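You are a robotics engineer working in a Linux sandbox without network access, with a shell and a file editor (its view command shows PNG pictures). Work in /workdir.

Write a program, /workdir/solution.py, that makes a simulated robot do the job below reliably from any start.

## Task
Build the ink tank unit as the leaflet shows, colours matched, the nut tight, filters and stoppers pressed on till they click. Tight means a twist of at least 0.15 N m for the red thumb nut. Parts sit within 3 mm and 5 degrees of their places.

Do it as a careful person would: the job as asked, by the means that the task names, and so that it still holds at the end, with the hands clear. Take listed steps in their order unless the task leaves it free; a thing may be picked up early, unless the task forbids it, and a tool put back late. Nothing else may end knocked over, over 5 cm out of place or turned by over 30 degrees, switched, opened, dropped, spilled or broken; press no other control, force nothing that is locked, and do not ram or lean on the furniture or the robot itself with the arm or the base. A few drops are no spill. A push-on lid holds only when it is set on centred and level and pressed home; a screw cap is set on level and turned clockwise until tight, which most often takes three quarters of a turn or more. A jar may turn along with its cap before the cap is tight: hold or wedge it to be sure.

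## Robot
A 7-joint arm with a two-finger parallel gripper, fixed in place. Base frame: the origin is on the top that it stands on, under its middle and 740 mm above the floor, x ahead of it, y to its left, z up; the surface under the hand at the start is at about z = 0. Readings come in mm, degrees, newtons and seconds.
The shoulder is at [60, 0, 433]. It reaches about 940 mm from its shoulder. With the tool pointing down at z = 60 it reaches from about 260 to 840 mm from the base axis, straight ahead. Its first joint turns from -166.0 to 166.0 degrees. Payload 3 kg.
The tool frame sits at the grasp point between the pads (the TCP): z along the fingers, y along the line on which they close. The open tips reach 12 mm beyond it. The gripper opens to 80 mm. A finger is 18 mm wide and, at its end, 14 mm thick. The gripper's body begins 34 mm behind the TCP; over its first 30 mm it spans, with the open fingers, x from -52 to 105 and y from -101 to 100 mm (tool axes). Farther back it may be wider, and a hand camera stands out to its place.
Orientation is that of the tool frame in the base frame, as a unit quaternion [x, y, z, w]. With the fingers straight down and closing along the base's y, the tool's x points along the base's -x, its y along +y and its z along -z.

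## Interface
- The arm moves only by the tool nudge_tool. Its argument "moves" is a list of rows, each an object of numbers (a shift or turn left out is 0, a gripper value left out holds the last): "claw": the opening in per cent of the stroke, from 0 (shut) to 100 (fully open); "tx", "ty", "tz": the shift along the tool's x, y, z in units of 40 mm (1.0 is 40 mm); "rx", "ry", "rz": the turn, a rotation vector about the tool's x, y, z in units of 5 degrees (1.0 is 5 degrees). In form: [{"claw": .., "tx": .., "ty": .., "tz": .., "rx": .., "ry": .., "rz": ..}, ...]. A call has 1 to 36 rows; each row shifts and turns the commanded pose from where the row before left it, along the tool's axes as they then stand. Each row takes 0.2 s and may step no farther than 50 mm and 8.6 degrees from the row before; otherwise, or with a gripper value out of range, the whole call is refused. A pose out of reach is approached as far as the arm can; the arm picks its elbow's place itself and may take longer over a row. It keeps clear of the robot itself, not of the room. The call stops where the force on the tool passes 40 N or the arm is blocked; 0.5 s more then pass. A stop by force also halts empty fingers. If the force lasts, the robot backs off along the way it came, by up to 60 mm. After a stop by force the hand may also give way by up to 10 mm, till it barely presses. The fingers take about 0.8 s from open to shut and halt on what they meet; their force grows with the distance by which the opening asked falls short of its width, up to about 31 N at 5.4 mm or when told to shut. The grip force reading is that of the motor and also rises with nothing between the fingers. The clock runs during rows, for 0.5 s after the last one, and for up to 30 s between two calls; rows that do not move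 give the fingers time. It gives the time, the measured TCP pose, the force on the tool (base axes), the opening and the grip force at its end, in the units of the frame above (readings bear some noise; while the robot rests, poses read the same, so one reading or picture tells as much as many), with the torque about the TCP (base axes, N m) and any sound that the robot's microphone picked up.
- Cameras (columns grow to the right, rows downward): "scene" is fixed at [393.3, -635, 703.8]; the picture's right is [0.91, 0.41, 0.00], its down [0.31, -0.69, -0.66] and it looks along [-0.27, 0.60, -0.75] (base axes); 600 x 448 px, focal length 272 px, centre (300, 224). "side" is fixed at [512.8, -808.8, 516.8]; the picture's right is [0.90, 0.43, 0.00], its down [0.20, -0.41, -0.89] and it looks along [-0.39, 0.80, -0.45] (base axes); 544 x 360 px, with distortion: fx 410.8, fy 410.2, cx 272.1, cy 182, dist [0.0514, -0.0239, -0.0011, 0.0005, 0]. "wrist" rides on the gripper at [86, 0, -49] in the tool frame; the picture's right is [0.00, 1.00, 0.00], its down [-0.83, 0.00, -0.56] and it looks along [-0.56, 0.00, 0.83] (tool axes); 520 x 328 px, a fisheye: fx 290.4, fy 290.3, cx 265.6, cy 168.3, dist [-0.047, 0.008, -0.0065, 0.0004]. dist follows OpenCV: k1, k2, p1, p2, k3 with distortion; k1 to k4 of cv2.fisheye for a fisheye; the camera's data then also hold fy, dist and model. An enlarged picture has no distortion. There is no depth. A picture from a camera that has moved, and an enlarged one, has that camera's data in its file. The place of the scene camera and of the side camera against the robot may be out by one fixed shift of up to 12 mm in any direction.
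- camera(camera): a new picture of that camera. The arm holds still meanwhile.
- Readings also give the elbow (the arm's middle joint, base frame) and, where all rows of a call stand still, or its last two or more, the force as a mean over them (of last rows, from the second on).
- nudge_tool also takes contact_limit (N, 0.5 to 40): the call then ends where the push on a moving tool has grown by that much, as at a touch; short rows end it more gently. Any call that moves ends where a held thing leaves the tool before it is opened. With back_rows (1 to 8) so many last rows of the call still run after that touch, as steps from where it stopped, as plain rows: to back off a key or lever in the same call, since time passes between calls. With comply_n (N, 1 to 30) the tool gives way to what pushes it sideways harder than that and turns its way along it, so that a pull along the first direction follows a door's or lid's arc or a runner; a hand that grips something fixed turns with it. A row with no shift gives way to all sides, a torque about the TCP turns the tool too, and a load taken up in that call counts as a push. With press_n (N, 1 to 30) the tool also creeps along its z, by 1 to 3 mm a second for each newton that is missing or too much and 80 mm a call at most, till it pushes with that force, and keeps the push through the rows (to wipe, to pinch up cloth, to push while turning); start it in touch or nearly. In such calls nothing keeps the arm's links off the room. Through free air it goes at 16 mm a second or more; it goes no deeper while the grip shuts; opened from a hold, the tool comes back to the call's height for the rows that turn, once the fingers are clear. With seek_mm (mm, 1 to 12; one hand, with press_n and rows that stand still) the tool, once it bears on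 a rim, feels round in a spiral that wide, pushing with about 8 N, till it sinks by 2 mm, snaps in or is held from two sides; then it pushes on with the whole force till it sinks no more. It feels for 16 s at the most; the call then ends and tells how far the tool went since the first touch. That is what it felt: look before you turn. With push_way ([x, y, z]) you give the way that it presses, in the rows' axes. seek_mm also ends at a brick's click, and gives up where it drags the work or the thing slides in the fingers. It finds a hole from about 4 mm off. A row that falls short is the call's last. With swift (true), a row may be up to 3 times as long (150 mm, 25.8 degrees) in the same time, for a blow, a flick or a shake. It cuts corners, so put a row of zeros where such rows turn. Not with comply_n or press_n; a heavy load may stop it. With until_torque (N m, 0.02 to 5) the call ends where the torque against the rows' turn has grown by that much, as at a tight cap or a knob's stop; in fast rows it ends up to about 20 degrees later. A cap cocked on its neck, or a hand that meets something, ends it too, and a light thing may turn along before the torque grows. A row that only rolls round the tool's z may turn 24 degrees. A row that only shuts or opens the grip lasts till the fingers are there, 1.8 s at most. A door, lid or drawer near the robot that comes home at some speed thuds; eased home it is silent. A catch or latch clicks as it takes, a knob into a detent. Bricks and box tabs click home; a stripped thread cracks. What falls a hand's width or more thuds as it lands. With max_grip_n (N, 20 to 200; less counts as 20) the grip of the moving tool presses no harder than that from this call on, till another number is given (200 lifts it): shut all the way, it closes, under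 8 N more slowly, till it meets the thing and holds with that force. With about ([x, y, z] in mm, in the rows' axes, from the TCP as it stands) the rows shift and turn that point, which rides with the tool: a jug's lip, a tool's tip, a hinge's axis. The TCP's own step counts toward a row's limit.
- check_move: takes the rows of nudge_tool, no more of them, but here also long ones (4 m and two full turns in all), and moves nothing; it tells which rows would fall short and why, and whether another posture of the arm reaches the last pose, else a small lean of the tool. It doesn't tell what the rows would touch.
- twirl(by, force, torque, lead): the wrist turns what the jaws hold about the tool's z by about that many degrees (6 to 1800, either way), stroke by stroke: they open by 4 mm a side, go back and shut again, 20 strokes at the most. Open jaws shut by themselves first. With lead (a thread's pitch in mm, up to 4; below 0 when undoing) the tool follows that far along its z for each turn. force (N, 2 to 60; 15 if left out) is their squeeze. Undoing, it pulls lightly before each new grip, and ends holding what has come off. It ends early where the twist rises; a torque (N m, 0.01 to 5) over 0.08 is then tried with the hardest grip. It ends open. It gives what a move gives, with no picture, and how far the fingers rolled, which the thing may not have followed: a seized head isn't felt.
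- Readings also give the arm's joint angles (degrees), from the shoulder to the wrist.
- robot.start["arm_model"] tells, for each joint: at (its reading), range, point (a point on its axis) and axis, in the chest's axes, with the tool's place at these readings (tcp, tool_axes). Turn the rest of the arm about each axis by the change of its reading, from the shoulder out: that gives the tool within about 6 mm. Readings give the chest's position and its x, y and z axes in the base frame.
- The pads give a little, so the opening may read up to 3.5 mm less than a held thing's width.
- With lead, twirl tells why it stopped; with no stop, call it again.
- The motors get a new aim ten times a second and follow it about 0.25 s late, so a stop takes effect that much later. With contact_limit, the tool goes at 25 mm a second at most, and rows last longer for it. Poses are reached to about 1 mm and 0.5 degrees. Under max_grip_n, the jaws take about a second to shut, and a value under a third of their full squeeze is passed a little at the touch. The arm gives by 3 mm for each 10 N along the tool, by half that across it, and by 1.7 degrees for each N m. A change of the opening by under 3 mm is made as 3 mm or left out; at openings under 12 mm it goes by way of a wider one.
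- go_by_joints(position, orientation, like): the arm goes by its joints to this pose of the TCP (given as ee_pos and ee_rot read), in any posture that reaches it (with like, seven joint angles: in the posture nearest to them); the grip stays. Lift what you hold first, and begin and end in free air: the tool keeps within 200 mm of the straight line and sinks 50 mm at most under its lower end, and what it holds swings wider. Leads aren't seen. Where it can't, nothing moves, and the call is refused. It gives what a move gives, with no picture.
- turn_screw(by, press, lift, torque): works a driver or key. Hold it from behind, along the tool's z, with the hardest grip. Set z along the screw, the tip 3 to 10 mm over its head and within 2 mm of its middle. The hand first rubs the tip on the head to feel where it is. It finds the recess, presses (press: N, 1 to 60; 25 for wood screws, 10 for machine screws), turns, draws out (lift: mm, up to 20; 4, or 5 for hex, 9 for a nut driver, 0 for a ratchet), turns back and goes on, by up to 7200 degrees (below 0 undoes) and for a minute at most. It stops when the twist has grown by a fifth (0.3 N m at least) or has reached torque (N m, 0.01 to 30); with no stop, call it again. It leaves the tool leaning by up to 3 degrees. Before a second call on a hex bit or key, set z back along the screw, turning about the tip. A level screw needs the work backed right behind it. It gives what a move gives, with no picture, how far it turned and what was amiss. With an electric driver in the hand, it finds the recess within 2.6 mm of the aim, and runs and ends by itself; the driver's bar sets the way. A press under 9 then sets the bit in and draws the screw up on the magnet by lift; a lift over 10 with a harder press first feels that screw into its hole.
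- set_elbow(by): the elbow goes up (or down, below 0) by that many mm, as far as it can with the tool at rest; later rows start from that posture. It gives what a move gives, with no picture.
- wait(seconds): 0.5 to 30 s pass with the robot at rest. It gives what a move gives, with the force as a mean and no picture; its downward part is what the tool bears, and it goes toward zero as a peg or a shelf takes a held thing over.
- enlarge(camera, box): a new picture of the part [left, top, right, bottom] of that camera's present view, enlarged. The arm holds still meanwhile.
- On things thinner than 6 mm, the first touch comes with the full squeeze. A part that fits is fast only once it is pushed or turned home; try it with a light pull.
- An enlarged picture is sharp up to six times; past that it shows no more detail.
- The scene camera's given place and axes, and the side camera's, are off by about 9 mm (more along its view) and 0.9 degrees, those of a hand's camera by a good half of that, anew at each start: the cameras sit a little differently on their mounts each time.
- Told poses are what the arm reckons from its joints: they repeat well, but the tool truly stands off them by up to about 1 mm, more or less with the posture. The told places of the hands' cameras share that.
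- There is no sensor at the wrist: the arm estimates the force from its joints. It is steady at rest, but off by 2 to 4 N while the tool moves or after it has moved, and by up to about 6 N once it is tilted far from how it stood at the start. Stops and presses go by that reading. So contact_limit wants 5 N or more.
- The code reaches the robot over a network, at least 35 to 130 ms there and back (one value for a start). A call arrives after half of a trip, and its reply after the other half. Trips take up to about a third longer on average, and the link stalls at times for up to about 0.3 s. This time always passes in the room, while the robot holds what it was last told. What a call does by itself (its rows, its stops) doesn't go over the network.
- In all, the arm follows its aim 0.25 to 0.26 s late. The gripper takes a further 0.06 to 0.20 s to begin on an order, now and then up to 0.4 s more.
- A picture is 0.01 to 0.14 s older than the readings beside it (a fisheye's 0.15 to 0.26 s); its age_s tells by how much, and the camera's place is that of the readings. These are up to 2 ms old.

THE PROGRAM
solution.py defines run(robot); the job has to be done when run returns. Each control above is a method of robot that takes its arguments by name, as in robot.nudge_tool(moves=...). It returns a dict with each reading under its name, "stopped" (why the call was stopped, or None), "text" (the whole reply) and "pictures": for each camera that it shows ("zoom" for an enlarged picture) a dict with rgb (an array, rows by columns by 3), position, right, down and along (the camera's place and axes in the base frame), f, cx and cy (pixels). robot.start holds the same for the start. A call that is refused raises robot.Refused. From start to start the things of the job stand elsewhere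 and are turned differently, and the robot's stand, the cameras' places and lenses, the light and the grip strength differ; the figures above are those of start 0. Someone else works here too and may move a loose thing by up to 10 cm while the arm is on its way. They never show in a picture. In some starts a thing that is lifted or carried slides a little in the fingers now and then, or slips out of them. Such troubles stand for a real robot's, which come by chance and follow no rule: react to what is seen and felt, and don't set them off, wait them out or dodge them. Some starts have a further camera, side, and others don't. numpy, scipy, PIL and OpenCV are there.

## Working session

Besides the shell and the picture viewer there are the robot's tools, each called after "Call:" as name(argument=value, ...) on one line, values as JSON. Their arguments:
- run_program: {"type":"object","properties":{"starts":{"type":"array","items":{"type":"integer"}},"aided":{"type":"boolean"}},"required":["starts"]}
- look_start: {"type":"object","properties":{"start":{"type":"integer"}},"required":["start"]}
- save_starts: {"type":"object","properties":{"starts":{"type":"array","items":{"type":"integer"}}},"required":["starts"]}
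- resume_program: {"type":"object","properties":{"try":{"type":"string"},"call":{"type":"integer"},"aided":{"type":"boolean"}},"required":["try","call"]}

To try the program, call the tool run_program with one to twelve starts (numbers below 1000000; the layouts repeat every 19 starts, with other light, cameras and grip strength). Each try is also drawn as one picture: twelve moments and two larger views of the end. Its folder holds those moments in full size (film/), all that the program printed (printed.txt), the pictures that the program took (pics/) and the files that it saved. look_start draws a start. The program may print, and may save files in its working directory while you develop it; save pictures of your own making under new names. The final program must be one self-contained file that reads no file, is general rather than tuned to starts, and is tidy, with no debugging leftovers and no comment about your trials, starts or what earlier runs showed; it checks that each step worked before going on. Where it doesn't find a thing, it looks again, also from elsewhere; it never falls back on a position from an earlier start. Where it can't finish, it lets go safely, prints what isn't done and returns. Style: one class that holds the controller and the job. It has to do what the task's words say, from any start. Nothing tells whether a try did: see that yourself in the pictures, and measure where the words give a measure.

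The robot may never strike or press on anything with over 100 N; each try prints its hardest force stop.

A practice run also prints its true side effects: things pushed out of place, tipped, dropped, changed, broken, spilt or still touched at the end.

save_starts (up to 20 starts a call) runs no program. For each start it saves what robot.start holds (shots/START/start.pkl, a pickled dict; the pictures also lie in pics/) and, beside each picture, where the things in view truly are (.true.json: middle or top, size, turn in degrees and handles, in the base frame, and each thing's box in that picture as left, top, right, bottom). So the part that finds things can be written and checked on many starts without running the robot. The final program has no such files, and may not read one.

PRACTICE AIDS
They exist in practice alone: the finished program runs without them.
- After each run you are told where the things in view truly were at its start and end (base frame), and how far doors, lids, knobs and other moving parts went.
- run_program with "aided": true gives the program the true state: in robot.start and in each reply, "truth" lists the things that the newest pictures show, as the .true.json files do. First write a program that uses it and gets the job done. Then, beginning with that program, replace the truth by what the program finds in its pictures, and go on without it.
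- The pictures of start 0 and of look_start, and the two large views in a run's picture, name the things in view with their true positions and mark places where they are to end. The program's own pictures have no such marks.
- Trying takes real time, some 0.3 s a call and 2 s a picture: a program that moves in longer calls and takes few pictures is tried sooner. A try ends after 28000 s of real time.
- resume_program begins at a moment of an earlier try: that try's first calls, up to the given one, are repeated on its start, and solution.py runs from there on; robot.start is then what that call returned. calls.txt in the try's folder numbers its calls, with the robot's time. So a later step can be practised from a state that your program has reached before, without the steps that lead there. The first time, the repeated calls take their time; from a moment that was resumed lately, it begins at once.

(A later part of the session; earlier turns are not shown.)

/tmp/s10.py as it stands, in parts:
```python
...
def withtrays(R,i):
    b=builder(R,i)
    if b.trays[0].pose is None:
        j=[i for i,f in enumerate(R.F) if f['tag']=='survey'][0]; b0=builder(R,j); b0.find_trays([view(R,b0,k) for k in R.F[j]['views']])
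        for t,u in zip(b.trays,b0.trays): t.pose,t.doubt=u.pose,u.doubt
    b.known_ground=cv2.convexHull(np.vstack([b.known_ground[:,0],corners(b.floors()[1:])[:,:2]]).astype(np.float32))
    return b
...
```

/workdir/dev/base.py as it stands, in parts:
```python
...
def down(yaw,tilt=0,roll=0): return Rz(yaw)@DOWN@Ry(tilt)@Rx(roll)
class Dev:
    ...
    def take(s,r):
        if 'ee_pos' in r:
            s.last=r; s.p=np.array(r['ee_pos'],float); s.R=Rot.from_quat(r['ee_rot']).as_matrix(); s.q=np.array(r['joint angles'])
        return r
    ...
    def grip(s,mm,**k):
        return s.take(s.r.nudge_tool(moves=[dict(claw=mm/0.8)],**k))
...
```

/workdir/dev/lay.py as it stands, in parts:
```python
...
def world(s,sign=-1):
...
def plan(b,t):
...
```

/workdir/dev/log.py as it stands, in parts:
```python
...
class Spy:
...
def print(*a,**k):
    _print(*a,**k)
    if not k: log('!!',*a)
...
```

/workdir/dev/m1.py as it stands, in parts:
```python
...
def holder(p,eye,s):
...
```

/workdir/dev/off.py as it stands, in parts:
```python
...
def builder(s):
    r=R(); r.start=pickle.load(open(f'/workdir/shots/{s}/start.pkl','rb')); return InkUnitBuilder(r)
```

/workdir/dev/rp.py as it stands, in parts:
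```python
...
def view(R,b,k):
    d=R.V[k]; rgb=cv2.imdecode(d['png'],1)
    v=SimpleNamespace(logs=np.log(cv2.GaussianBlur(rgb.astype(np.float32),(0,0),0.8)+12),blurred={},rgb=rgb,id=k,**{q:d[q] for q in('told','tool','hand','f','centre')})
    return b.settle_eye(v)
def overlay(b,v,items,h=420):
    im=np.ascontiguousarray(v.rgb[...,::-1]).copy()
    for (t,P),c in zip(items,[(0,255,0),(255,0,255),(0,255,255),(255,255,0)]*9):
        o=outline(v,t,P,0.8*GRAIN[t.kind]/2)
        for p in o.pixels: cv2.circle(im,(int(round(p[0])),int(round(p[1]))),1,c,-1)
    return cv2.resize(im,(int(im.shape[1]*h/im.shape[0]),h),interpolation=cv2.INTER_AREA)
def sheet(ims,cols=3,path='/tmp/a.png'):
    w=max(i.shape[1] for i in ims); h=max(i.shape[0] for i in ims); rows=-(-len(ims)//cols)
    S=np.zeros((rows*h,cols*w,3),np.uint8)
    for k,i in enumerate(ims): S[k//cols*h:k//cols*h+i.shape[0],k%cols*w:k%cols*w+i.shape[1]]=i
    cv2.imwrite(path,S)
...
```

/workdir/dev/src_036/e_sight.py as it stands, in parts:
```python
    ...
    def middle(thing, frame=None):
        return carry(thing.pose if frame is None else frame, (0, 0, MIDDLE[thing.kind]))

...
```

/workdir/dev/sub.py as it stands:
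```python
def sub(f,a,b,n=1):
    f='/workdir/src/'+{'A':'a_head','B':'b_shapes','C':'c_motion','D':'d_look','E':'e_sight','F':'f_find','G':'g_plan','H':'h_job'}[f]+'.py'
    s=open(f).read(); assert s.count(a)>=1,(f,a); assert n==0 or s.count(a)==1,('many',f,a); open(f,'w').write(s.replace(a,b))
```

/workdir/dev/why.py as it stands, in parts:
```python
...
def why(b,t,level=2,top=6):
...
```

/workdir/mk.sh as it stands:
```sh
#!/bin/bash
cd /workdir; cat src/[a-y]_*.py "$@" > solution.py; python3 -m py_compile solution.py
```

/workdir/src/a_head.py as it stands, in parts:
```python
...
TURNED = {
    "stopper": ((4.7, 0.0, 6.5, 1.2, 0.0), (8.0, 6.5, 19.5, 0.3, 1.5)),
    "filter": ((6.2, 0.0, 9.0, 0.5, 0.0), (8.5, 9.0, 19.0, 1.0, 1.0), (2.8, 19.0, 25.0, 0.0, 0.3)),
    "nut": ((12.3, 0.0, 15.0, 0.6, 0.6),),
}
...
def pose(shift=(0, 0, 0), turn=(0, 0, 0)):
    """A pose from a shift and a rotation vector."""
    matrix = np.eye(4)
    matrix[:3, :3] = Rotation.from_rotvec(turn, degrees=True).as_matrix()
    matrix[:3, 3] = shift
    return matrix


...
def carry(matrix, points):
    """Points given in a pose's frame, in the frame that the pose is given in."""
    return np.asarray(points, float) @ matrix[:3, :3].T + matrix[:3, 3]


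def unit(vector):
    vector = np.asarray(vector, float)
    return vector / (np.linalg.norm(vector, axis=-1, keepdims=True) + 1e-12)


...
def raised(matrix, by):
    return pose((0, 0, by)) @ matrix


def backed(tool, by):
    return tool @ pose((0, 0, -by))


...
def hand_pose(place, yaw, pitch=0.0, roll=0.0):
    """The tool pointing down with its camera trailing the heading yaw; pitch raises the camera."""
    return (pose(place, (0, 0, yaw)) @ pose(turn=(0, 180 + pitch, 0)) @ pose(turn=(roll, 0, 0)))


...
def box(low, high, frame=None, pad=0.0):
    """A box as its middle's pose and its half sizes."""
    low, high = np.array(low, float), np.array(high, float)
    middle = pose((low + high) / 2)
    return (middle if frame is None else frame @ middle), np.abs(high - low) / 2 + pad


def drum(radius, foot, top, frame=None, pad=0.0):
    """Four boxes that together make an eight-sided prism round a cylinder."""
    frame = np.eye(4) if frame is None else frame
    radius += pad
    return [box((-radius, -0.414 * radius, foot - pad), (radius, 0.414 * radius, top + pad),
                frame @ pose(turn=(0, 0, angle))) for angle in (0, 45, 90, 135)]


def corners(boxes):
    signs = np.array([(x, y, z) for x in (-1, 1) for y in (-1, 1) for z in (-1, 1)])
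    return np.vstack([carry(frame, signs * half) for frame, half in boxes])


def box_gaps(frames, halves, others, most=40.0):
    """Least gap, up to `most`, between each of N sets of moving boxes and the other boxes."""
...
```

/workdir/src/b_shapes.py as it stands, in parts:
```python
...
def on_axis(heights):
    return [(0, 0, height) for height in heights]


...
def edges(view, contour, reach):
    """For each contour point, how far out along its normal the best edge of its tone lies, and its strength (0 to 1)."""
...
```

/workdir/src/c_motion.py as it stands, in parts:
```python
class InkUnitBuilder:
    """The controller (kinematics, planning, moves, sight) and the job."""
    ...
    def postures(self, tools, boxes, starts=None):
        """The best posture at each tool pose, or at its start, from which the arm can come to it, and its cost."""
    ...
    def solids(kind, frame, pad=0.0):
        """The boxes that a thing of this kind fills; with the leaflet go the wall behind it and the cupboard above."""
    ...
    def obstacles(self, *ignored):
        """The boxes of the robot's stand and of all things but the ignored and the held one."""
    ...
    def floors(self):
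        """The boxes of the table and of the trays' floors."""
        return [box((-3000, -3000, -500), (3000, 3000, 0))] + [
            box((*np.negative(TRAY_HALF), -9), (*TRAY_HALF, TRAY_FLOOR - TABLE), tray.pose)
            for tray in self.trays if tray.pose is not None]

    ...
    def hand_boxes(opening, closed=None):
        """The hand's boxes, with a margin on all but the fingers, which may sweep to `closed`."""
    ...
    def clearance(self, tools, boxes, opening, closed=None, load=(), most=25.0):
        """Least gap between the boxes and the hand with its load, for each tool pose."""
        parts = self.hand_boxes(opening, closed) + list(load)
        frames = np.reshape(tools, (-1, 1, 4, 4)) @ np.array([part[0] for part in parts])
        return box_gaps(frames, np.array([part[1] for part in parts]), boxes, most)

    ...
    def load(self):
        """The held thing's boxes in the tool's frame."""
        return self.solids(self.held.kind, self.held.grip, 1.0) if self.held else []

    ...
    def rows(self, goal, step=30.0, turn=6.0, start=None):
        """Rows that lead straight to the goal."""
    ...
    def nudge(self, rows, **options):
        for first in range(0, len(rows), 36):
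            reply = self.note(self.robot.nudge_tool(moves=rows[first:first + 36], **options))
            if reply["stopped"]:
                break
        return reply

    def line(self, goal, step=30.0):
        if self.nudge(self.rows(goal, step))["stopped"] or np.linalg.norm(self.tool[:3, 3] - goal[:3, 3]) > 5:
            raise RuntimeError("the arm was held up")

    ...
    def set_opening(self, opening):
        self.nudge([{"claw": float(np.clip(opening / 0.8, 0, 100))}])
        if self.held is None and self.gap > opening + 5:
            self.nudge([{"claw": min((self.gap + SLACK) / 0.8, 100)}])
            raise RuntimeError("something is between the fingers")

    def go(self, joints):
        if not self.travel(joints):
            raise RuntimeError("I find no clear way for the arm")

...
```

```bash
cd /workdir && cat > /tmp/v5.py <<'E'
import sys; sys.path.insert(0,'/workdir/dev')
from why import *
R=load('036_start10'); b=builder(R,311); t=b.things['yellow stopper']
k,r=plan(b,t); print(r); 
if k: print(k.tool,k.grip,k.start[:3,3])
boxes=b.obstacles(t); own=b.solids(t.kind,t.pose)
for x in (172,175,178,181):
  for yaw in (180,-170,-160):
   for pitch in (-26,-22):
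    T=hand_pose((x,10.4+(x-171)*.63,0),yaw,pitch); op=30; T=raised(T,7.3-carry(T,corners(b.hand_boxes(op)[-6:]))[:,2].min())
    hb=b.hand_boxes(op,16); m=np.array([[box_gaps((T@h[0])[None,None],h[1][None],[o],25.)[0] for o in boxes] for h in hb])
    print(x,yaw,pitch,m.min(1)[[0,1,2,3,4,7,10]],m.argmin(1)[[0,1,2,3,4,7,10]],b.clearance(T,own,op),b.clearance(backed(T,20),boxes,op),b.clearance(backed(T,40),boxes,op))
E
python3 /tmp/v5.py; grep -A8 "== magenta stopper" runs/024_start5/log.txt | cut -c1-200 | head -30
```

```text
NONE 5.8s
172 180 -26 [21.2 21.  15.4 -5.  -3.4  1.5  0.2] [ 0  0  7  0 28 20 20] [3.] [-3.6] [4.4]
172 180 -22 [18.7 17.3 11.  -9.1  0.6  2.   0.7] [ 0  0  7  0 28 20 20] [3.] [-8.] [-2.2]
172 -170 -26 [ 4.4  3.2  3.6 -8.  -4.5  3.1 -2.3] [ 0  0  0  0 28 20 20] [4.] [-6.4] [1.2]
172 -170 -22 [  2.2  -0.5  -1.3 -12.   -0.5   3.6  -2.9] [ 0  0  0  0 28 20 20] [4.] [-10.9] [-5.4]
172 -160 -26 [-11.1 -13.9 -13.  -10.   -2.7   5.1  -4.4] [ 0  0  0  0 29 20 20] [5.4] [-8.7] [-1.6]
172 -160 -22 [-13.8 -17.4 -14.8 -13.8   1.1   5.6  -4.6] [ 0  0  0  0 28 20 20] [5.4] [-13.] [-7.8]
175 180 -26 [24.2 24.  18.1 -2.  -0.8  4.4  3.1] [ 0  0  7  0 28 20 20] [1.1] [-0.9] [7.4]
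175 180 -22 [21.5 20.3 13.8 -6.1  3.1  4.9  3.6] [ 0  0  7  0 28 20 20] [1.1] [-5.2] [0.8]
175 -170 -26 [ 7.2  6.2  6.6 -5.  -1.7  6.1 -1. ] [ 0  0  0  0 28 20 20] [2.7] [-3.7] [4.2]
175 -170 -22 [ 4.9  2.5  1.7 -9.   2.3  6.6 -1.2] [ 0  0  0  0 28 20 20] [2.7] [-8.1] [-2.4]
175 -160 -26 [ -8.4 -10.9 -11.2  -7.    0.4   8.1  -3. ] [ 0  0  0  0 29 20 20] [4.6] [-5.9] [1.4]
175 -160 -22 [-11.  -14.4 -13.6 -10.8   4.    8.5  -3.4] [ 0  0  0  0 28 20 20] [4.6] [-10.2] [-4.8]
178 180 -26 [25.  25.  20.8  1.   1.8  7.3  6. ] [ 0  0  7  0 28 20 20] [-0.8] [1.8] [10.4]
178 180 -22 [24.5 23.3 16.6 -3.1  5.6  7.8  6.5] [ 0  0  7  0 28 20 20] [-0.8] [-2.4] [3.8]
178 -170 -26 [ 9.9  9.2  9.6 -2.   1.1  9.   1.2] [ 0  0  0  0 28 20 20] [1.4] [-1.] [7.2]
178 -170 -22 [ 7.7  5.5  4.7 -6.   5.   9.5  1.7] [ 0  0  0  0 28 20 20] [1.6] [-5.3] [0.6]
178 -160 -26 [-5.7 -7.9 -8.2 -4.   0.4 11.  -1.6] [ 0  0  0  0 18 20 20] [4.4] [-3.2] [4.4]
178 -160 -22 [ -8.2 -11.4 -12.4  -7.8   4.3  11.5  -2.3] [ 0  0  0  0 18 20 20] [4.5] [-7.4] [-1.8]
181 180 -26 [25.  25.  23.5  4.   4.4 10.3  7.4] [ 0  0  7  0 28 20 25] [-1.7] [4.7] [13.4]
181 180 -22 [25.  25.  19.3 -0.1  8.1 10.8  7.4] [ 0  0  7  0 28 20 25] [-1.5] [0.3] [6.8]
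181 -170 -26 [12.6 12.2 12.6  1.   4.  10.9  4.2] [ 0  0  0  0 28 30 20] [1.5] [1.7] [10.2]
181 -170 -22 [10.5  8.5  7.7 -3.   7.7 10.9  4.7] [ 0  0  0  0 28 30 20] [1.7] [-2.5] [3.6]
181 -160 -26 [-3.  -4.9 -5.2 -1.  -1.3 11.9 -0. ] [ 0  0  0  0 18 25 20] [4.5] [-0.5] [7.4]
181 -160 -22 [-5.4 -8.4 -9.9 -4.8  2.5 11.9  0.4] [ 0  0  0  0 18 25 20] [4.6] [-4.5] [1.2]
== magenta stopper call 512 t 957 cpu 84
  sight222 examine magenta stopper ['0.96/6.1', '0.96/6.1', '0.60/2.2'] [172.2 -97.2   7.3] axis [-0.6  0.8 -0. ] err [-0.  -0.2 -0.7] 0.3s
  fit223 examine magenta stopper share 0.93 ev 5.8 moved [ 0.3 -0.4 -0. ] [-0. -0.  0.] err [ 0.3 -0.6  0.3]
  take224 None 0.2s
!! Trouble with the magenta stopper: I find no way to take the magenta stopper.
  RECOVER
== magenta stopper call 524 t 974 cpu 86
  sight225 examine magenta stopper ['0.96/6.1', '0.96/6.1', '0.55/1.6'] [172.3 -97.2   7.4] axis [-0.6  0.8 -0. ] err [ 0.1 -0.1 -0.6] 0.3s
  fit226 examine magenta stopper share 0.94 ev 5.9 moved [ 0.3 -0.3 -0. ] [-0. -0. -0.] err [ 0.4 -0.4  0.3]
  take227 None 0.2s
!! Trouble with the magenta stopper: I find no way to take the magenta stopper.
  RECOVER
== yellow stopper call 533 t 986 cpu 88
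  sight228 examine yellow stopper ['0.96/6.0', '0.95/6.0', '0.95/5.9'] [217.2 -13.   13.2] axis [ 0.9 -0.4  0. ] err [ 0.1  0.5 -0.8] 0.3s
  fit229 examine yellow stopper share 0.92 ev 5.6 moved [ 0.5 -0.1 -0. ] [-0.  -0.   0.1] err [0.6 0.4 0.3]
--
== magenta stopper call 632 t 1140 cpu 96
  sight258 examine magenta stopper ['0.96/6.2', '0.96/6.2', '0.95/6.1'] [172.2 -97.2   7.5] axis [-0.6  0.8  0. ] err [-0.  -0.2 -0.5] 0.3s
  fit259 examine magenta stopper share 0.94 ev 6.0 moved [ 0.3 -0.3 -0. ] [-0. -0.  0.] err [ 0.3 -0.5  0.3]
  take260 None 0.2s
!! Trouble with the magenta stopper: I find no way to take the magenta stopper.
  RECOVER
== magenta stopper call 644 t 1157 cpu 98
  sight261 examine magenta stopper ['0.95/6.0', '0.95/6.0', '0.58/2.0'] [172.2 -97.1   7.4] axis [-0.6  0.8  0. ] err [-0.  -0.1 -0.6] 0.3s
  fit262 examine magenta stopper share 0.93 ev 5.9 moved [ 0.4 -0.3 -0. ] [-0. -0. -0.] err [ 0.3 -0.4  0.3]
  take263 None 0.2s
!! Trouble with the magenta stopper: I find no way to take the magenta stopper.
  RECOVER
== magenta stopper call 653 t 1168 cpu 100
  sight264 examine magenta stopper ['0.96/6.2', '0.96/6.2', '0.94/6.0'] [172.3 -97.3   7.4] axis [-0.6  0.8 -0. ] err [ 0.1 -0.2 -0.6] 0.3s
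```

```bash
cd /workdir && cat > /tmp/v6.py <<'E'
import sys; sys.path.insert(0,'/workdir/dev')
from why import *
exec(open('/workdir/dev/s10.py').read().split('from rp import *')[1].split('def plan')[0])
R=load('024_start5'); b=withtrays(R,224); t=b.things['magenta stopper']
ims=[overlay(b,view(R,b,k),[(t,t.pose),(b.trays[0],b.trays[0].pose)],420) for k in R.F[222]['views'][:2]]
im=cv2.imread('/workdir/shots/5/pics/000_scene.png'); ims.append(cv2.resize(im,(562,420)))
im=cv2.imread('/workdir/start0/pics/000_side.png'); ims.append(cv2.resize(im[:240,100:420],(560,420)))
sheet(ims,2); print((np.linalg.inv(b.holder.pose)@b.trays[0].pose),carry(np.linalg.inv(b.trays[0].pose),b.middle(t)))
print(plan(b,t)[1]); why(b,t)
E
python3 /tmp/v6.py
```

```text
[[  1.    0.   -0.  288.1]
 [ -0.    1.   -0.   38. ]
 [  0.    0.    1.    1.7]
 [  0.    0.    0.    1. ]] [158.6 -65.    8.3]
NONE 4.0s
magenta stopper [172.5 -97.6   8.3] [-0.6  0.8 -0. ] 10706 grasps
 free 0 ik ok 0
   [ 1.3 -0.2  4.6  4.6 -0.4] z [-0.67, 0.05, -0.74] x [-0.71, -0.35, 0.62] at [175.5 -98.7  23.2] hand 7 fittings tray ik 2.1
   [ 1.3 -0.2  4.6  4.6 -0.4] z [-0.67, 0.05, -0.74] x [-0.71, -0.35, 0.62] at [175.5 -98.7  23.2] hand 7 fittings tray ik 2.1
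   [ 1.3 -0.2  4.6  4.6 -0.4] z [-0.67, 0.05, -0.74] x [-0.71, -0.35, 0.62] at [175.5 -98.7  23.2] hand 7 fittings tray ik 2.1
   [ 1.1 -1.1  8.   8.  -0.1] z [-0.74, 0.02, -0.68] x [-0.64, -0.32, 0.69] at [175.7 -98.6  22.5] hand 7 fittings tray ik 1.9
   [ 1.1 -1.1  8.   8.  -0.1] z [-0.74, 0.02, -0.68] x [-0.64, -0.32, 0.69] at [175.7 -98.6  22.5] hand 7 fittings tray ik 1.9
   [ 1.1 -1.1  8.   8.  -0.1] z [-0.74, 0.02, -0.68] x [-0.64, -0.32, 0.69] at [175.7 -98.6  22.5] hand 7 fittings tray ik 1.9
```

View /tmp/a.png

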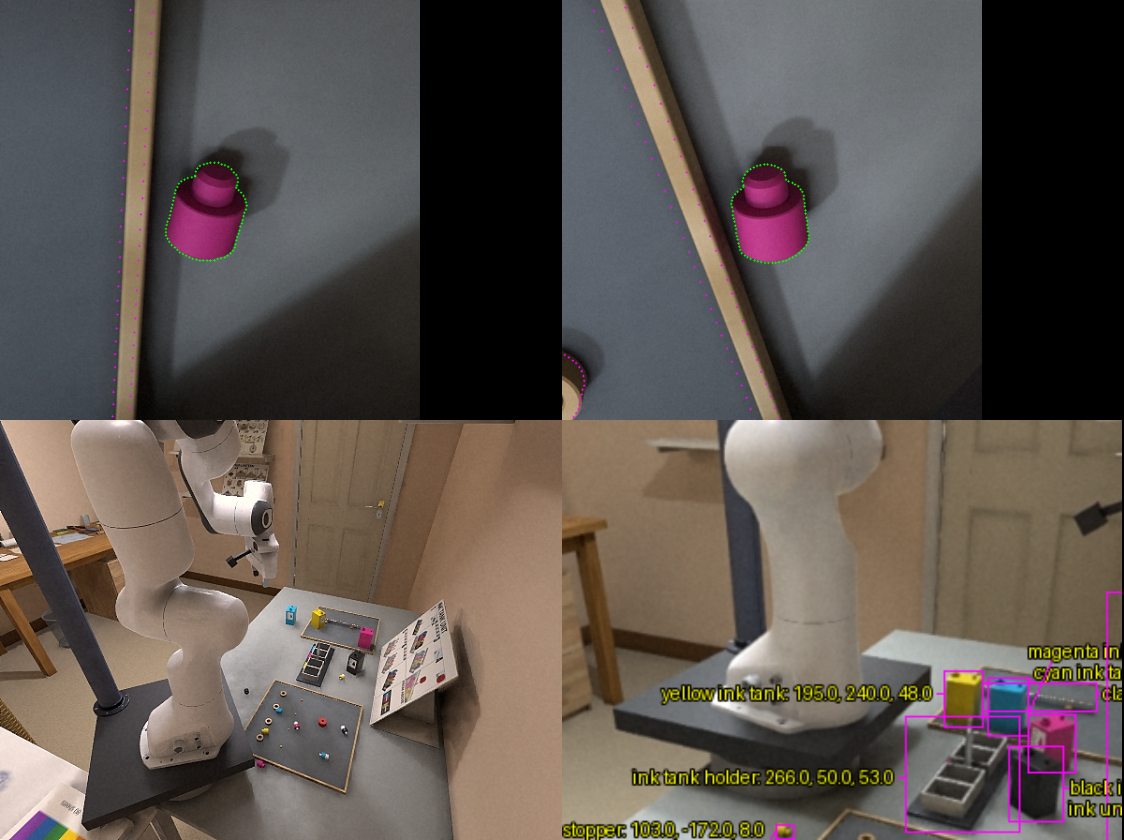

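```bash
cd /workdir && cat > /tmp/x.py <<'E'
def run(robot):
    b=InkUnitBuilder(Spy(robot))
    b.set_opening(24)
    for pitch,y in ((52,11),(44,11),(52,-60)):
        T=hand_pose((240,y,70),0,pitch); j,c=b.postures(T[None],b.obstacles()); b.go(j[0])
        for z in (22,45):
          for x in (185,175,170,165,160,150,140):
            r=robot.check_move(moves=b.rows(hand_pose((x,y,z),0,pitch),500)); print(pitch,y,z,x,r['text'][:150].replace('\n',' | '))
        b.line(hand_pose((200,y,45),0,pitch))
        r=b.nudge(b.rows(hand_pose((160,y,45),0,pitch),2.0),contact_limit=6); print('MOVE',r['ee_pos'],r['force'],r['stopped'],[l for l in r['text'].split('\n') if 'short' in l or 'clear' in l])
        b.line(T)
E
./mk.sh dev/log.py /tmp/x.py
```

```text
(no output)
```

Call:
run_program(starts=[10], aided=true)

```text
start 10: the program ran to its end; ended at 27 s after 55 calls; force stops 0; side effects: none; picture: runs/037_start10/film.png
truly, at the start (base frame, mm): ink tank holder middle [266.0, 250.0, 53.0], turned -90.0 degrees; cyan ink tank middle [269.0, 440.0, 48.0], turned -90.0 degrees; magenta ink tank middle [387.0, 238.0, 42.0], turned 72.0 degrees; yellow ink tank middle [195.0, 440.0, 48.0], turned -90.0 degrees; black ink tank middle [343.0, 440.0, 48.0], turned -90.0 degrees; clamp bar middle [286.0, 560.0, 19.0], turned 0.0 degrees; cyan stopper middle [226.0, -132.0, 14.0], turned 170.0 degrees; cyan air filter middle [306.0, -191.0, 15.0], turned -128.0 degrees; magenta stopper middle [234.0, -3.0, 14.0], turned -145.0 degrees; magenta air filter middle [317.0, -152.0, 14.0], turned 71.0 degrees; yellow stopper middle [169.0, 11.0, 14.0], turned -57.0 degrees; yellow air filter middle [388.0, 310.0, 9.0], turned -95.0 degrees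; black stopper middle [229.0, -196.0, 15.0], turned 91.0 degrees; black air filter middle [264.0, -134.0, 15.0], turned 92.0 degrees; red thumb nut middle [338.0, -51.0, 14.0], turned -118.0 degrees; ink unit leaflet middle [586.0, 250.0, 133.0], turned -90.0 degrees
truly, at the end (base frame, mm): ink tank holder middle [266.0, 250.0, 53.0], turned -90.0 degrees; cyan ink tank middle [269.0, 440.0, 48.0], turned -90.0 degrees; magenta ink tank middle [387.0, 238.0, 42.0], turned 72.0 degrees; yellow ink tank middle [195.0, 440.0, 48.0], turned -90.0 degrees; black ink tank middle [343.0, 440.0, 48.0], turned -90.0 degrees; clamp bar middle [286.0, 560.0, 19.0], turned 0.0 degrees; cyan stopper middle [226.0, -132.0, 14.0], turned 170.0 degrees; cyan air filter middle [306.0, -191.0, 15.0], turned -128.0 degrees; magenta stopper middle [234.0, -3.0, 14.0], turned -145.0 degrees; magenta air filter middle [317.0, -152.0, 14.0], turned 71.0 degrees; yellow stopper middle [169.0, 11.0, 14.0], turned -57.0 degrees; yellow air filter middle [388.0, 310.0, 9.0], turned -95.0 degrees; black stopper middle [229.0, -196.0, 15.0], turned 91.0 degrees; black air filter middle [264.0, -134.0, 15.0], turned 92.0 degrees; red thumb nut middle [338.0, -51.0, 14.0], turned -118.0 degrees; ink fittings tray middle [302.0, -65.0, 8.0], turned -92.0 degrees
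t the robot's body; short by 62.0 mm and 0.0 degrees; no clear posture reaches the last pose from her
44 11 45 185 would fall short: row 1 (row 1: the arm would meet the robot's body; short by 11.0 mm and 0.0 degrees; no clear posture reaches the last pose from her
44 11 45 175 would fall short: row 1 (row 1: the arm would meet the robot's body; short by 22.0 mm and 0.0 degrees; no clear posture reaches the last pose from her
44 11 45 170 would fall short: row 1 (row 1: the arm would meet the robot's body; short by 28.0 mm and 0.0 degrees; no clear posture reaches the last pose from her
44 11 45 165 would fall short: row 1 (row 1: the arm would meet the robot's body; short by 32.0 mm and 0.0 degrees; no clear posture reaches the last pose from her
44 11 45 160 would fall short: row 1 (row 1: the arm would meet the robot's body; short by 38.0 mm and 0.0 degrees; no clear posture reaches the last pose from her
44 11 45 150 would fall short: row 1 (row 1: the arm would meet the robot's body; short by 48.0 mm and 0.0 degrees; no clear posture reaches the last pose from her
44 11 45 140 would fall short: row 1 (row 1: the arm would meet the robot's body; short by 59.0 mm and 0.0 degrees; no clear posture reaches the last pose from her
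MOVE [194.3, 10.6, 44.7] [-0.1, 1.7, 0.1] None []
52 -60 22 185 every row is in reach
52 -60 22 175 every row is in reach
52 -60 22 170 every row is in reach
52 -60 22 165 every row is in reach
52 -60 22 160 every row is in reach
52 -60 22 150 would fall short: row 1 (row 1: the arm would meet the robot's body; short by 9.0 mm and 0.0 degrees; no clear posture reaches the last pose from here
52 -60 22 140 would fall short: row 1 (row 1: the arm would meet the robot's body; short by 22.0 mm and 0.0 degrees; no clear posture reaches the last pose from her
52 -60 45 185 every row is in reach
52 -60 45 175 every row is in reach
52 -60 45 170 every row is in reach
52 -60 45 165 every row is in reach
52 -60 45 160 would fall short: row 1 (row 1: the arm would meet the robot's body; short by 4.0 mm and 0.0 degrees; no clear posture reaches the last pose from here
52 -60 45 150 would fall short: row 1 (row 1: the arm would meet the robot's body; short by 15.0 mm and 0.0 degrees; no clear posture reaches the last pose from her
52 -60 45 140 would fall short: row 1 (row 1: the arm would meet the robot's body; short by 26.0 mm and 0.0 degrees; no clear posture reaches the last pose from her
MOVE [163.1, -59.3, 44.8] [0.2, 1.8, -1.0] None []
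```

```bash
cd /workdir && cut -c1-110 runs/037_start10/printed.txt | head -24; cat > /tmp/v7.py <<'E'
import sys; sys.path.insert(0,'/workdir/dev')
from why import *
b=world(10); boxes=b.obstacles()[7:11]
for p,x,y,z in ((44,194.3,11,44.7),(52,163.1,-59.3,44.8),(52,159,-60,22),(52,180,11,22)):
    T=hand_pose((x,y,z),0,p); print(p,x,y,b.clearance(T,boxes,24), np.hypot(*(carry(T,(86,0,-49))[:2]-(60,0))))
E
python3 /tmp/v7.py
```

```text
52 11 22 185 every row is in reach
52 11 22 175 every row is in reach
52 11 22 170 would fall short: row 1 (row 1: the arm would meet the robot's body; short by 5.0 mm and 0.0 degr
52 11 22 165 would fall short: row 1 (row 1: the arm would meet the robot's body; short by 12.0 mm and 0.0 deg
52 11 22 160 would fall short: row 1 (row 1: the arm would meet the robot's body; short by 19.0 mm and 0.0 deg
52 11 22 150 would fall short: row 1 (row 1: the arm would meet the robot's body; short by 32.0 mm and 0.0 deg
52 11 22 140 would fall short: row 1 (row 1: the arm would meet the robot's body; short by 43.0 mm and 0.0 deg
52 11 45 185 every row is in reach
52 11 45 175 would fall short: row 1 (row 1: the arm would meet the robot's body; short by 6.0 mm and 0.0 degr
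52 11 45 170 would fall short: row 1 (row 1: the arm would meet the robot's body; short by 12.0 mm and 0.0 deg
52 11 45 165 would fall short: row 1 (row 1: the arm would meet the robot's body; short by 17.0 mm and 0.0 deg
52 11 45 160 would fall short: row 1 (row 1: the arm would meet the robot's body; short by 22.0 mm and 0.0 deg
52 11 45 150 would fall short: row 1 (row 1: the arm would meet the robot's body; short by 33.0 mm and 0.0 deg
52 11 45 140 would fall short: row 1 (row 1: the arm would meet the robot's body; short by 43.0 mm and 0.0 deg
MOVE [180.4, 9.9, 44.8] [0.3, 1.2, -1.5] None []
44 11 22 185 would fall short: row 1 (row 1: the arm would meet the robot's body; short by 8.0 mm and 0.0 degr
44 11 22 175 would fall short: row 1 (row 1: the arm would meet the robot's body; short by 22.0 mm and 0.0 deg
44 11 22 170 would fall short: row 1 (row 1: the arm would meet the robot's body; short by 28.0 mm and 0.0 deg
44 11 22 165 would fall short: row 1 (row 1: the arm would meet the robot's body; short by 34.0 mm and 0.0 deg
44 11 22 160 would fall short: row 1 (row 1: the arm would meet the robot's body; short by 39.0 mm and 0.0 deg
44 11 22 150 would fall short: row 1 (row 1: the arm would meet the robot's body; short by 51.0 mm and 0.0 deg
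44 11 22 140 would fall short: row 1 (row 1: the arm would meet the robot's body; short by 62.0 mm and 0.0 deg
44 11 45 185 would fall short: row 1 (row 1: the arm would meet the robot's body; short by 11.0 mm and 0.0 deg
44 11 45 175 would fall short: row 1 (row 1: the arm would meet the robot's body; short by 22.0 mm and 0.0 deg
44 194.3 11 [-9.2] 107.04173752799592
52 163.1 -59.3 [-18.7] 106.75124754896038
52 159 -60 [-21.1] 103.77027804173936
52 180 11 [-10.] 106.236657924213
```

```bash
cd /workdir && cat > /tmp/e.py <<'E'
import sys; sys.path.insert(0,'/workdir/dev')
from sub import sub
sub('A','''def drum(radius, foot, top, frame=None, pad=0.0):
    """Four boxes that together make an eight-sided prism round a cylinder."""
    frame = np.eye(4) if frame is None else frame
    radius += pad
    return [box((-radius, -0.414 * radius, foot - pad), (radius, 0.414 * radius, top + pad),
                frame @ pose(turn=(0, 0, angle))) for angle in (0, 45, 90, 135)]
''','''def drum(radius, foot, top, frame, pad=0.0, sides=8):
    """Boxes that together make a prism round a cylinder."""
    x, y = (radius + pad) * np.array((1, np.tan(np.pi / sides)))
    return [box((-x, -y, foot - pad), (x, y, top + pad), frame @ pose(turn=(0, 0, 360 * side / sides)))
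            for side in range(sides // 2)]
''')
sub('C',''' *drum(125, 0, 62),
                 *drum(94, 100, 490, pose(self.pivots[0] * (1, 1, 0)))]''',''' *drum(125, 0, 62, pose()),
                 *drum(82, 100, 180, column, sides=20), *drum(94, 180, 490, column)]''')
sub('C','''        boxes = [box((-211''','''        column = pose(self.pivots[0] * (1, 1, 0))
        boxes = [box((-211''')
sub('G','''            places = carry(frame, places)
            if awkward > 1:
                start, step = (carry(frame, (0, 0, 45)), 10) if kind == "tank" else (places[0], 4)
                places = [start + step * (way * unit(np.cross(normal, (0, 0, 1))) + (0, 0, up))
                          for way in (0, -1, 1, -2, 2, -3, 3) for up in range(3 + (kind == "tank"))]
''','''            places = [(place, 0) for place in carry(frame, places)]
            if awkward > 1:
                start, step = (carry(frame, (0, 0, 45)), 10) if kind == "tank" else (places[0][0], 4)
                places = [(start + step * (way * unit(np.cross(normal, (0, 0, 1))) + (0, 0, up)), aside)
                          for aside in ((0,) if awkward == 2 else (-4, 4))
                          for way in (0, -1, 1, -2, 2, -3, 3) for up in range(3 + (kind == "tank"))]
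''')
sub('G','for rank, place in enumerate(places):','for rank, (place, aside) in enumerate(places):')
sub('G','''                    if kind in ("nut", "bar") and grip[2, 2] > 0:''','''                    tool[:2, 3] += aside * hand[:2, 1]
                    if kind in ("nut", "bar") and grip[2, 2] > 0:''')
sub('G','''found.append(SimpleNamespace(tool=tool, grip=grip, width=width, skew=abs(skew), opening=opening, cost=cost))''',
'''found.append(SimpleNamespace(tool=tool, grip=grip, width=width, skew=abs(skew), brush=abs(aside),
                                                     opening=opening, cost=cost))''')
sub('G','''self.clearance(tools, own, opening, most=2.0) < 0.8]''','''self.clearance(tools, own, opening, most=2.0) < 0.8 - alike[0].brush]''')
sub('G','''Awkward grasps go farther in that,
        and the most awkward ones take it with the pads' edges.''','''Awkward grasps go farther in that,
        more awkward ones take it with the pads' edges, and the most awkward ones brush it aside on their way down.''')
sub('G','for awkward in range(3):','for awkward in range(4):')
E
python3 /tmp/e.py; python3 /tmp/v5.py | head -12; python3 /tmp/v6.py | sed -n 5,7p
```

```text
NONE 15.7s
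172 180 -26 [21.2 21.  22.2 -5.  -3.4  1.5  0.2] [ 0  0  0  0 38 30 30] [3.] [3.8] [16.4]
172 180 -22 [18.7 17.3 17.1 -9.1  0.6  2.   0.7] [ 0  0  0  0 38 30 30] [3.] [-1.6] [9.8]
172 -170 -26 [ 4.4  3.2  3.6 -8.  -4.5  3.1 -2.3] [ 0  0  0  0 39 30 30] [4.] [0.6] [15.6]
172 -170 -22 [  2.2  -0.5  -1.3 -12.   -0.5   3.6  -2.9] [ 0  0  0  0 39 30 30] [4.] [-4.6] [9.]
172 -160 -26 [-11.1 -13.9 -13.  -10.   -2.7   5.1  -4.4] [ 0  0  0  0 39 30 30] [5.4] [-5.7] [2.7]
172 -160 -22 [-13.8 -17.4 -14.8 -13.8   1.1   5.6  -4.6] [ 0  0  0  0 38 30 30] [5.4] [-10.4] [-2.2]
175 180 -26 [24.2 24.  25.  -2.  -0.8  4.4  3.1] [ 0  0  0  0 38 30 30] [1.1] [6.8] [19.4]
175 180 -22 [21.5 20.3 20.1 -6.1  3.1  4.9  3.6] [ 0  0  0  0 38 30 30] [1.1] [1.4] [12.8]
175 -170 -26 [ 7.2  6.2  6.6 -5.  -1.7  6.1 -1. ] [ 0  0  0  0 39 30 30] [2.7] [3.6] [18.9]
175 -170 -22 [ 4.9  2.5  1.7 -9.   2.3  6.6 -1.2] [ 0  0  0  0 38 30 30] [2.7] [-1.6] [12.3]
175 -160 -26 [ -8.4 -10.9 -11.2  -7.    0.4   8.1  -3. ] [ 0  0  0  0 39 30 30] [4.6] [-2.7] [5.7]
set1(35) 20 11.5s
magenta stopper [172.5 -97.6   8.3] [-0.6  0.8 -0. ] 10706 grasps
 free 0 ik ok 0
```

```bash
cd /workdir && sed -i 's/for yaw in (180,-170,-160)/for yaw in (0,11,22,33)/; s/for pitch in (-26,-22)/for pitch in (48,52)/; s/^k,r=plan.*/k=None/' /tmp/v5.py && cat >> /tmp/v5.py <<'E'
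    if pitch==52: print('     z',T[2,3],'floor',b.clearance(T,b.floors(),op),'spot',carry(np.linalg.inv(T)@t.pose,(0,0,8)))
names=['plat','foot','pole']+['base']*4+['col']*14
for u in b.things.values():
    if u.pose is not None and u is not t: names+=[u.name]*len(b.solids(u.kind,u.pose))
for i in range(28,60): print(i,names[i],boxes[i][0][:3,3],boxes[i][1])
E
python3 /tmp/v5.py | head -64
```

```text
172 0 48 [ 12.2  16.4  22.5  10.  -12.8   2.3   3.3] [28 28 28 35  7 30 30] [3.] [2.] [13.1]
172 0 52 [ 9.3 12.4 17.4  7.5 -6.   2.4  3.4] [28 28 28 35  8 30 30] [3.] [9.2] [11.8]
     z 21.420498965221245 floor [-2.5] spot [-5.8  1.   4.2]
172 11 48 [ 12.2  16.4   8.9   7.6 -13.7  -1.7   4.6] [ 41  33 170  34   7  30  30] [4.1] [1.1] [8.9]
172 11 52 [ 9.3 12.4  8.9  4.9 -6.9 -1.8  4.9] [ 41  35 170  34   7  30  30] [4.1] [8.1] [8.1]
     z 21.42049896522125 floor [-2.5] spot [-5.9  0.9  4. ]
172 22 48 [  0.6   1.7  -4.5   6.6 -15.7  -5.3   6.4] [ 0  0 88 35  7 30 30] [5.7] [-4.5] [-4.5]
172 22 52 [ 3.3  5.  -9.7  3.8 -8.9 -5.7  6.7] [ 0  0 88 34  7 30 30] [5.7] [-11.3] [-11.3]
     z 21.420498965221245 floor [-2.5] spot [-6.   0.8  3.9]
172 33 48 [-13.1 -17.1 -12.7   6.9 -16.8  -7.9   8.5] [ 0  0  0 34  7 30 30] [6.3] [-9.5] [3.]
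172 33 52 [ -9.6 -14.2  -8.7   4.1 -11.1  -7.9   8.8] [ 0  0  0 34  7 30 30] [6.3] [-6.6] [-2.9]
     z 21.420498965221245 floor [-2.5] spot [-6.1  0.7  3.8]
175 0 48 [12.2 16.4 22.5 12.2 -9.8  4.5  5.4] [28 28 28 34  8 30 30] [1.1] [5.] [16.1]
175 0 52 [ 9.3 12.4 17.3  7.3 -3.   4.7  5.7] [28 28 28 38  8 30 30] [1.1] [7.3] [11.8]
     z 21.420498965221245 floor [-2.5] spot [-3.9 -0.9  6.5]
175 11 48 [ 12.2  16.4   7.6  10.1 -10.4   0.5   6.8] [ 43  35 170  35   7  30  30] [2.8] [4.4] [7.6]
175 11 52 [ 9.3 12.4  7.3  7.5 -3.6  0.5  7.2] [33 28 88 34  7 30 30] [2.8] [6.3] [6.3]
     z 21.42049896522125 floor [-2.5] spot [-3.8 -0.4  6.6]
175 22 48 [  2.7   4.7  -6.7   9.2 -12.2  -3.1   8.6] [ 0  0 88 35  7 30 30] [5.1] [-6.7] [-6.7]
175 22 52 [  5.2   8.  -11.5   6.5  -5.9  -3.3   9. ] [ 0  0 88 34  8 30 30] [5.1] [-13.4] [-13.4]
     z 21.420498965221245 floor [-2.5] spot [-3.8  0.2  6.7]
175 33 48 [-10.9 -14.1  -9.7   5.8 -13.8  -6.4  10.8] [ 0  0  0 28  7 30 30] [6.3] [-6.5] [4.9]
175 33 52 [ -7.5 -11.2  -5.7   2.6  -8.1  -6.7  11.3] [ 0  0  0 28  7 30 30] [6.3] [-5.1] [-5.1]
     z 21.420498965221245 floor [-2.5] spot [-3.9  0.7  6.6]
178 0 48 [12.2 16.4 22.5 10.3 -6.8  6.6  7.6] [28 28 28 38  7 30 30] [-0.8] [8.] [18.8]
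178 0 52 [ 9.3 12.4 17.3  5.5  0.   7.   8. ] [28 28 28 38  8 30 30] [-0.8] [5.5] [11.8]
     z 21.420498965221245 floor [-2.5] spot [-2.1 -2.8  8.9]
178 11 48 [12.2 16.4  6.3 10.4 -7.1  2.7  9. ] [ 33  28 170  38   7  30  30] [1.9] [6.3] [6.3]
178 11 52 [ 9.3 12.4  5.4  5.6 -0.3  2.9  9.5] [33 28 88 38  7 30 30] [2.] [4.9] [4.9]
     z 21.42049896522125 floor [-2.5] spot [-1.8 -1.7  9.2]
178 22 48 [ 4.8  7.7 -8.5  8.3 -8.7 -0.8 10.9] [ 0  0 88 39  7 30 30] [5.] [-8.5] [-8.5]
178 22 52 [  7.2  11.  -13.4   4.5  -2.5  -0.9  11.4] [ 0  0 88 37  8 30 30] [5.1] [-15.6] [-15.6]
     z 21.420498965221245 floor [-2.5] spot [-1.7 -0.5  9.4]
178 33 48 [ -8.7 -11.1  -6.7   4.1 -10.8  -4.   10.6] [ 0  0  0 28  7 30 35] [6.2] [-3.5] [2.6]
178 33 52 [-5.5 -8.2 -7.3  1.  -4.8 -4.2 10.7] [ 0  0 88 28  7 30 34] [6.2] [-7.3] [-7.3]
     z 21.420498965221245 floor [-2.5] spot [-1.7  0.8  9.4]
181 0 48 [12.2 16.4 22.5  8.3 -3.8  6.   9.7] [28 28 28 38  7 35 40] [-1.2] [6.2] [18.8]
181 0 52 [ 9.3 12.4 17.3  3.6  3.   5.3  9.9] [28 28 28 38  8 35 40] [-1.1] [3.6] [11.8]
     z 21.420498965221245 floor [-2.5] spot [-0.2 -4.7 11.3]
181 11 48 [12.2 16.4  5.   8.2 -3.8  4.9 10.5] [ 33  28 170  38   7  30  32] [2.] [5.] [5.]
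181 11 52 [ 9.3 12.4  3.6  3.6  3.   5.2 10.7] [33 28 88 38  7 30 32] [2.1] [3.6] [3.6]
     z 21.42049896522125 floor [-2.5] spot [ 0.2 -3.  11.9]
181 22 48 [  6.9  10.7 -10.2   6.8  -5.9   1.4   9.2] [ 0  0 88 37  8 30 35] [5.1] [-10.2] [-10.2]
181 22 52 [  9.1  12.4 -15.3   2.9   1.    1.5   9.3] [ 0 28 88 38  8 30 35] [5.2] [-17.7] [-17.7]
     z 21.420498965221245 floor [-2.5] spot [ 0.5 -1.1 12.2]
181 33 48 [-6.5 -8.1 -3.7  2.4 -7.8 -1.6  7.7] [ 0  0  0 28  7 30 35] [6.2] [-0.5] [0.2]
181 33 52 [-3.5 -5.2 -9.4 -0.6 -1.7 -1.8  7.3] [ 0  0 88 28  8 30 35] [6.2] [-9.4] [-9.4]
     z 21.420498965221245 floor [-2.5] spot [ 0.5  0.8 12.2]
28 fittings tray [308.7  76.7  10.8] [  3.  154.5   4.5]
29 fittings tray [ 298.7 -207.1   10.8] [  3.  154.5   4.5]
30 fittings tray [152.3 -59.9  10.7] [145.    3.    4.5]
31 fittings tray [455.1 -70.5  10.9] [145.    3.    4.5]
32 fittings tray [207.   28.3   7.1] [11.   4.6  8.2]
33 fittings tray [207.   28.3   7.1] [11.   4.6  8.2]
34 fittings tray [207.   28.3   7.1] [11.   4.6  8.2]
35 fittings tray [207.   28.3   7.1] [11.   4.6  8.2]
36 fittings tray [271.9  26.    7.6] [3.8 1.6 8.7]
37 fittings tray [271.9  26.    7.6] [3.8 1.6 8.7]
38 fittings tray [271.9  26.    7.6] [3.8 1.6 8.7]
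39 fittings tray [271.9  26.    7.6] [3.8 1.6 8.7]
40 fittings tray [204.9 -31.7   7.1] [11.   4.6  8.2]
41 fittings tray [204.9 -31.7   7.1] [11.   4.6  8.2]
42 fittings tray [204.9 -31.7   7.1] [11.   4.6  8.2]
43 fittings tray [204.9 -31.7   7.1] [11.   4.6  8.2]
```

```bash
cd /workdir && cat > /tmp/e.py <<'E'
import sys; sys.path.insert(0,'/workdir/dev')
from sub import sub
sub('C','drum(82, 100, 180','drum(80, 100, 180')
sub('G','''            places = [(place, 0) for place in carry(frame, places)]
            if awkward > 1:
''','''            places, least = [(place, 0) for place in carry(frame, places)], max(width - 4, 0.8)
            if awkward > 1 and lying and not penalty:
                spots, least = on_axis(np.arange(2.5, TURNED[kind][-1][2] - 1.5)), 3.0
            if awkward > 1:
''')
sub('G','''found.append(SimpleNamespace(tool=tool, grip=grip, width=width, skew=abs(skew), brush=abs(aside),
                                                     opening=opening, cost=cost))''','''found.append(SimpleNamespace(tool=tool, grip=grip, width=width, opening=opening, brush=abs(aside), cost=cost,
                                                     gaps=(least, width + 1.5 + abs(skew) * (kind == "tank") / 3)))''')
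sub('H','''        if not max(take.width - 4, 0.8) < self.gap < take.width + 1.5 + take.skew * (thing.kind == "tank") / 3:''','''        if not take.gaps[0] < self.gap < take.gaps[1]:''')
sub('H','''        thing.failed.clear()
''','''        thing.width = min(take.width, self.gap + 2.5)
        thing.failed.clear()
''')
sub('H','''        if left > 3 and not reply["stopped"]:''','''        if np.linalg.norm(self.tool[:3, 3] - goal[:3, 3]) > 3 and not reply["stopped"]:''')
E
python3 /tmp/e.py; cat > /tmp/v5.py <<'E'
import sys; sys.path.insert(0,'/workdir/dev')
from why import *
exec(open('/workdir/dev/s10.py').read().split('from rp import *')[1].split('def plan')[0])
for run,i,n in (('036_start10',311,'yellow stopper'),('024_start5',260,'magenta stopper')):
  R=load(run); b=withtrays(R,i); t=b.things[n]; P=t.pose
  for d in (0,-1.5,1.5):
    t.pose=pose((d,0,0))@P; k,r=plan(b,t); print(r)
    if k: print('  z',k.tool[:3,2].round(2).tolist(),'y',k.tool[:3,1].round(2).tolist(),k.tool[:3,3],'w',k.width,k.opening,'brush',k.brush,'ends in hand',carry(k.grip,[(0,0,0),(0,0,6.5),(0,0,19.5)]).round(1).tolist(),k.start[:3,3])
E
python3 /tmp/v5.py
```

```text
set1(8) 18 10.1s
  z [-0.77, -0.16, -0.62] y [-0.2, 0.98, 0.0] [177.3  14.2  24.3] w 16.0 28.4 brush 0 ends in hand [[-9.4, 0.0, 4.3], [-5.4, 0.0, 9.4], [2.6, 0.0, 19.7]] [208.2  20.4  49. ]
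set1(8) 19 9.6s
  z [-0.77, -0.16, -0.62] y [-0.2, 0.98, 0.0] [179.2  16.4  24.3] w 16.0 28.4 brush 0 ends in hand [[-6.9, 0.0, 7.4], [-2.9, 0.0, 12.6], [5.1, 0.0, 22.8]] [210.1  22.6  49. ]
set1(8) 16 9.4s
  z [-0.77, -0.16, -0.62] y [-0.2, 0.98, 0.0] [178.8  14.2  24.3] w 16.0 28.4 brush 0 ends in hand [[-9.4, 0.0, 4.3], [-5.4, 0.0, 9.4], [2.6, 0.0, 19.7]] [209.7  20.4  49. ]
set1(35) 20 12.2s
  z [-0.69, -0.15, -0.71] y [-0.33, 0.94, 0.12] [ 173.7 -104.2   19.3] w 19.5 29.7 brush 4 ends in hand [[-8.9, -9.8, 6.9], [-8.9, -3.3, 6.9], [-8.9, 9.7, 6.9]] [ 173.7 -104.2   59.3]
set1(35) 18 12.5s
  z [-0.69, -0.15, -0.71] y [-0.33, 0.94, 0.12] [ 172.2 -104.2   19.3] w 19.5 29.7 brush 4 ends in hand [[-8.9, -9.8, 6.9], [-8.9, -3.3, 6.9], [-8.9, 9.7, 6.9]] [ 172.2 -104.2   59.3]
set1(35) 27 11.7s
  z [-0.67, 0.05, -0.74] y [-0.23, 0.94, 0.27] [ 177.9 -102.4   23.2] w 19.5 29.7 brush 4 ends in hand [[-7.7, -13.1, 12.5], [-7.7, -6.6, 12.5], [-7.7, 6.4, 12.5]] [ 177.9 -102.4   63.2]
```

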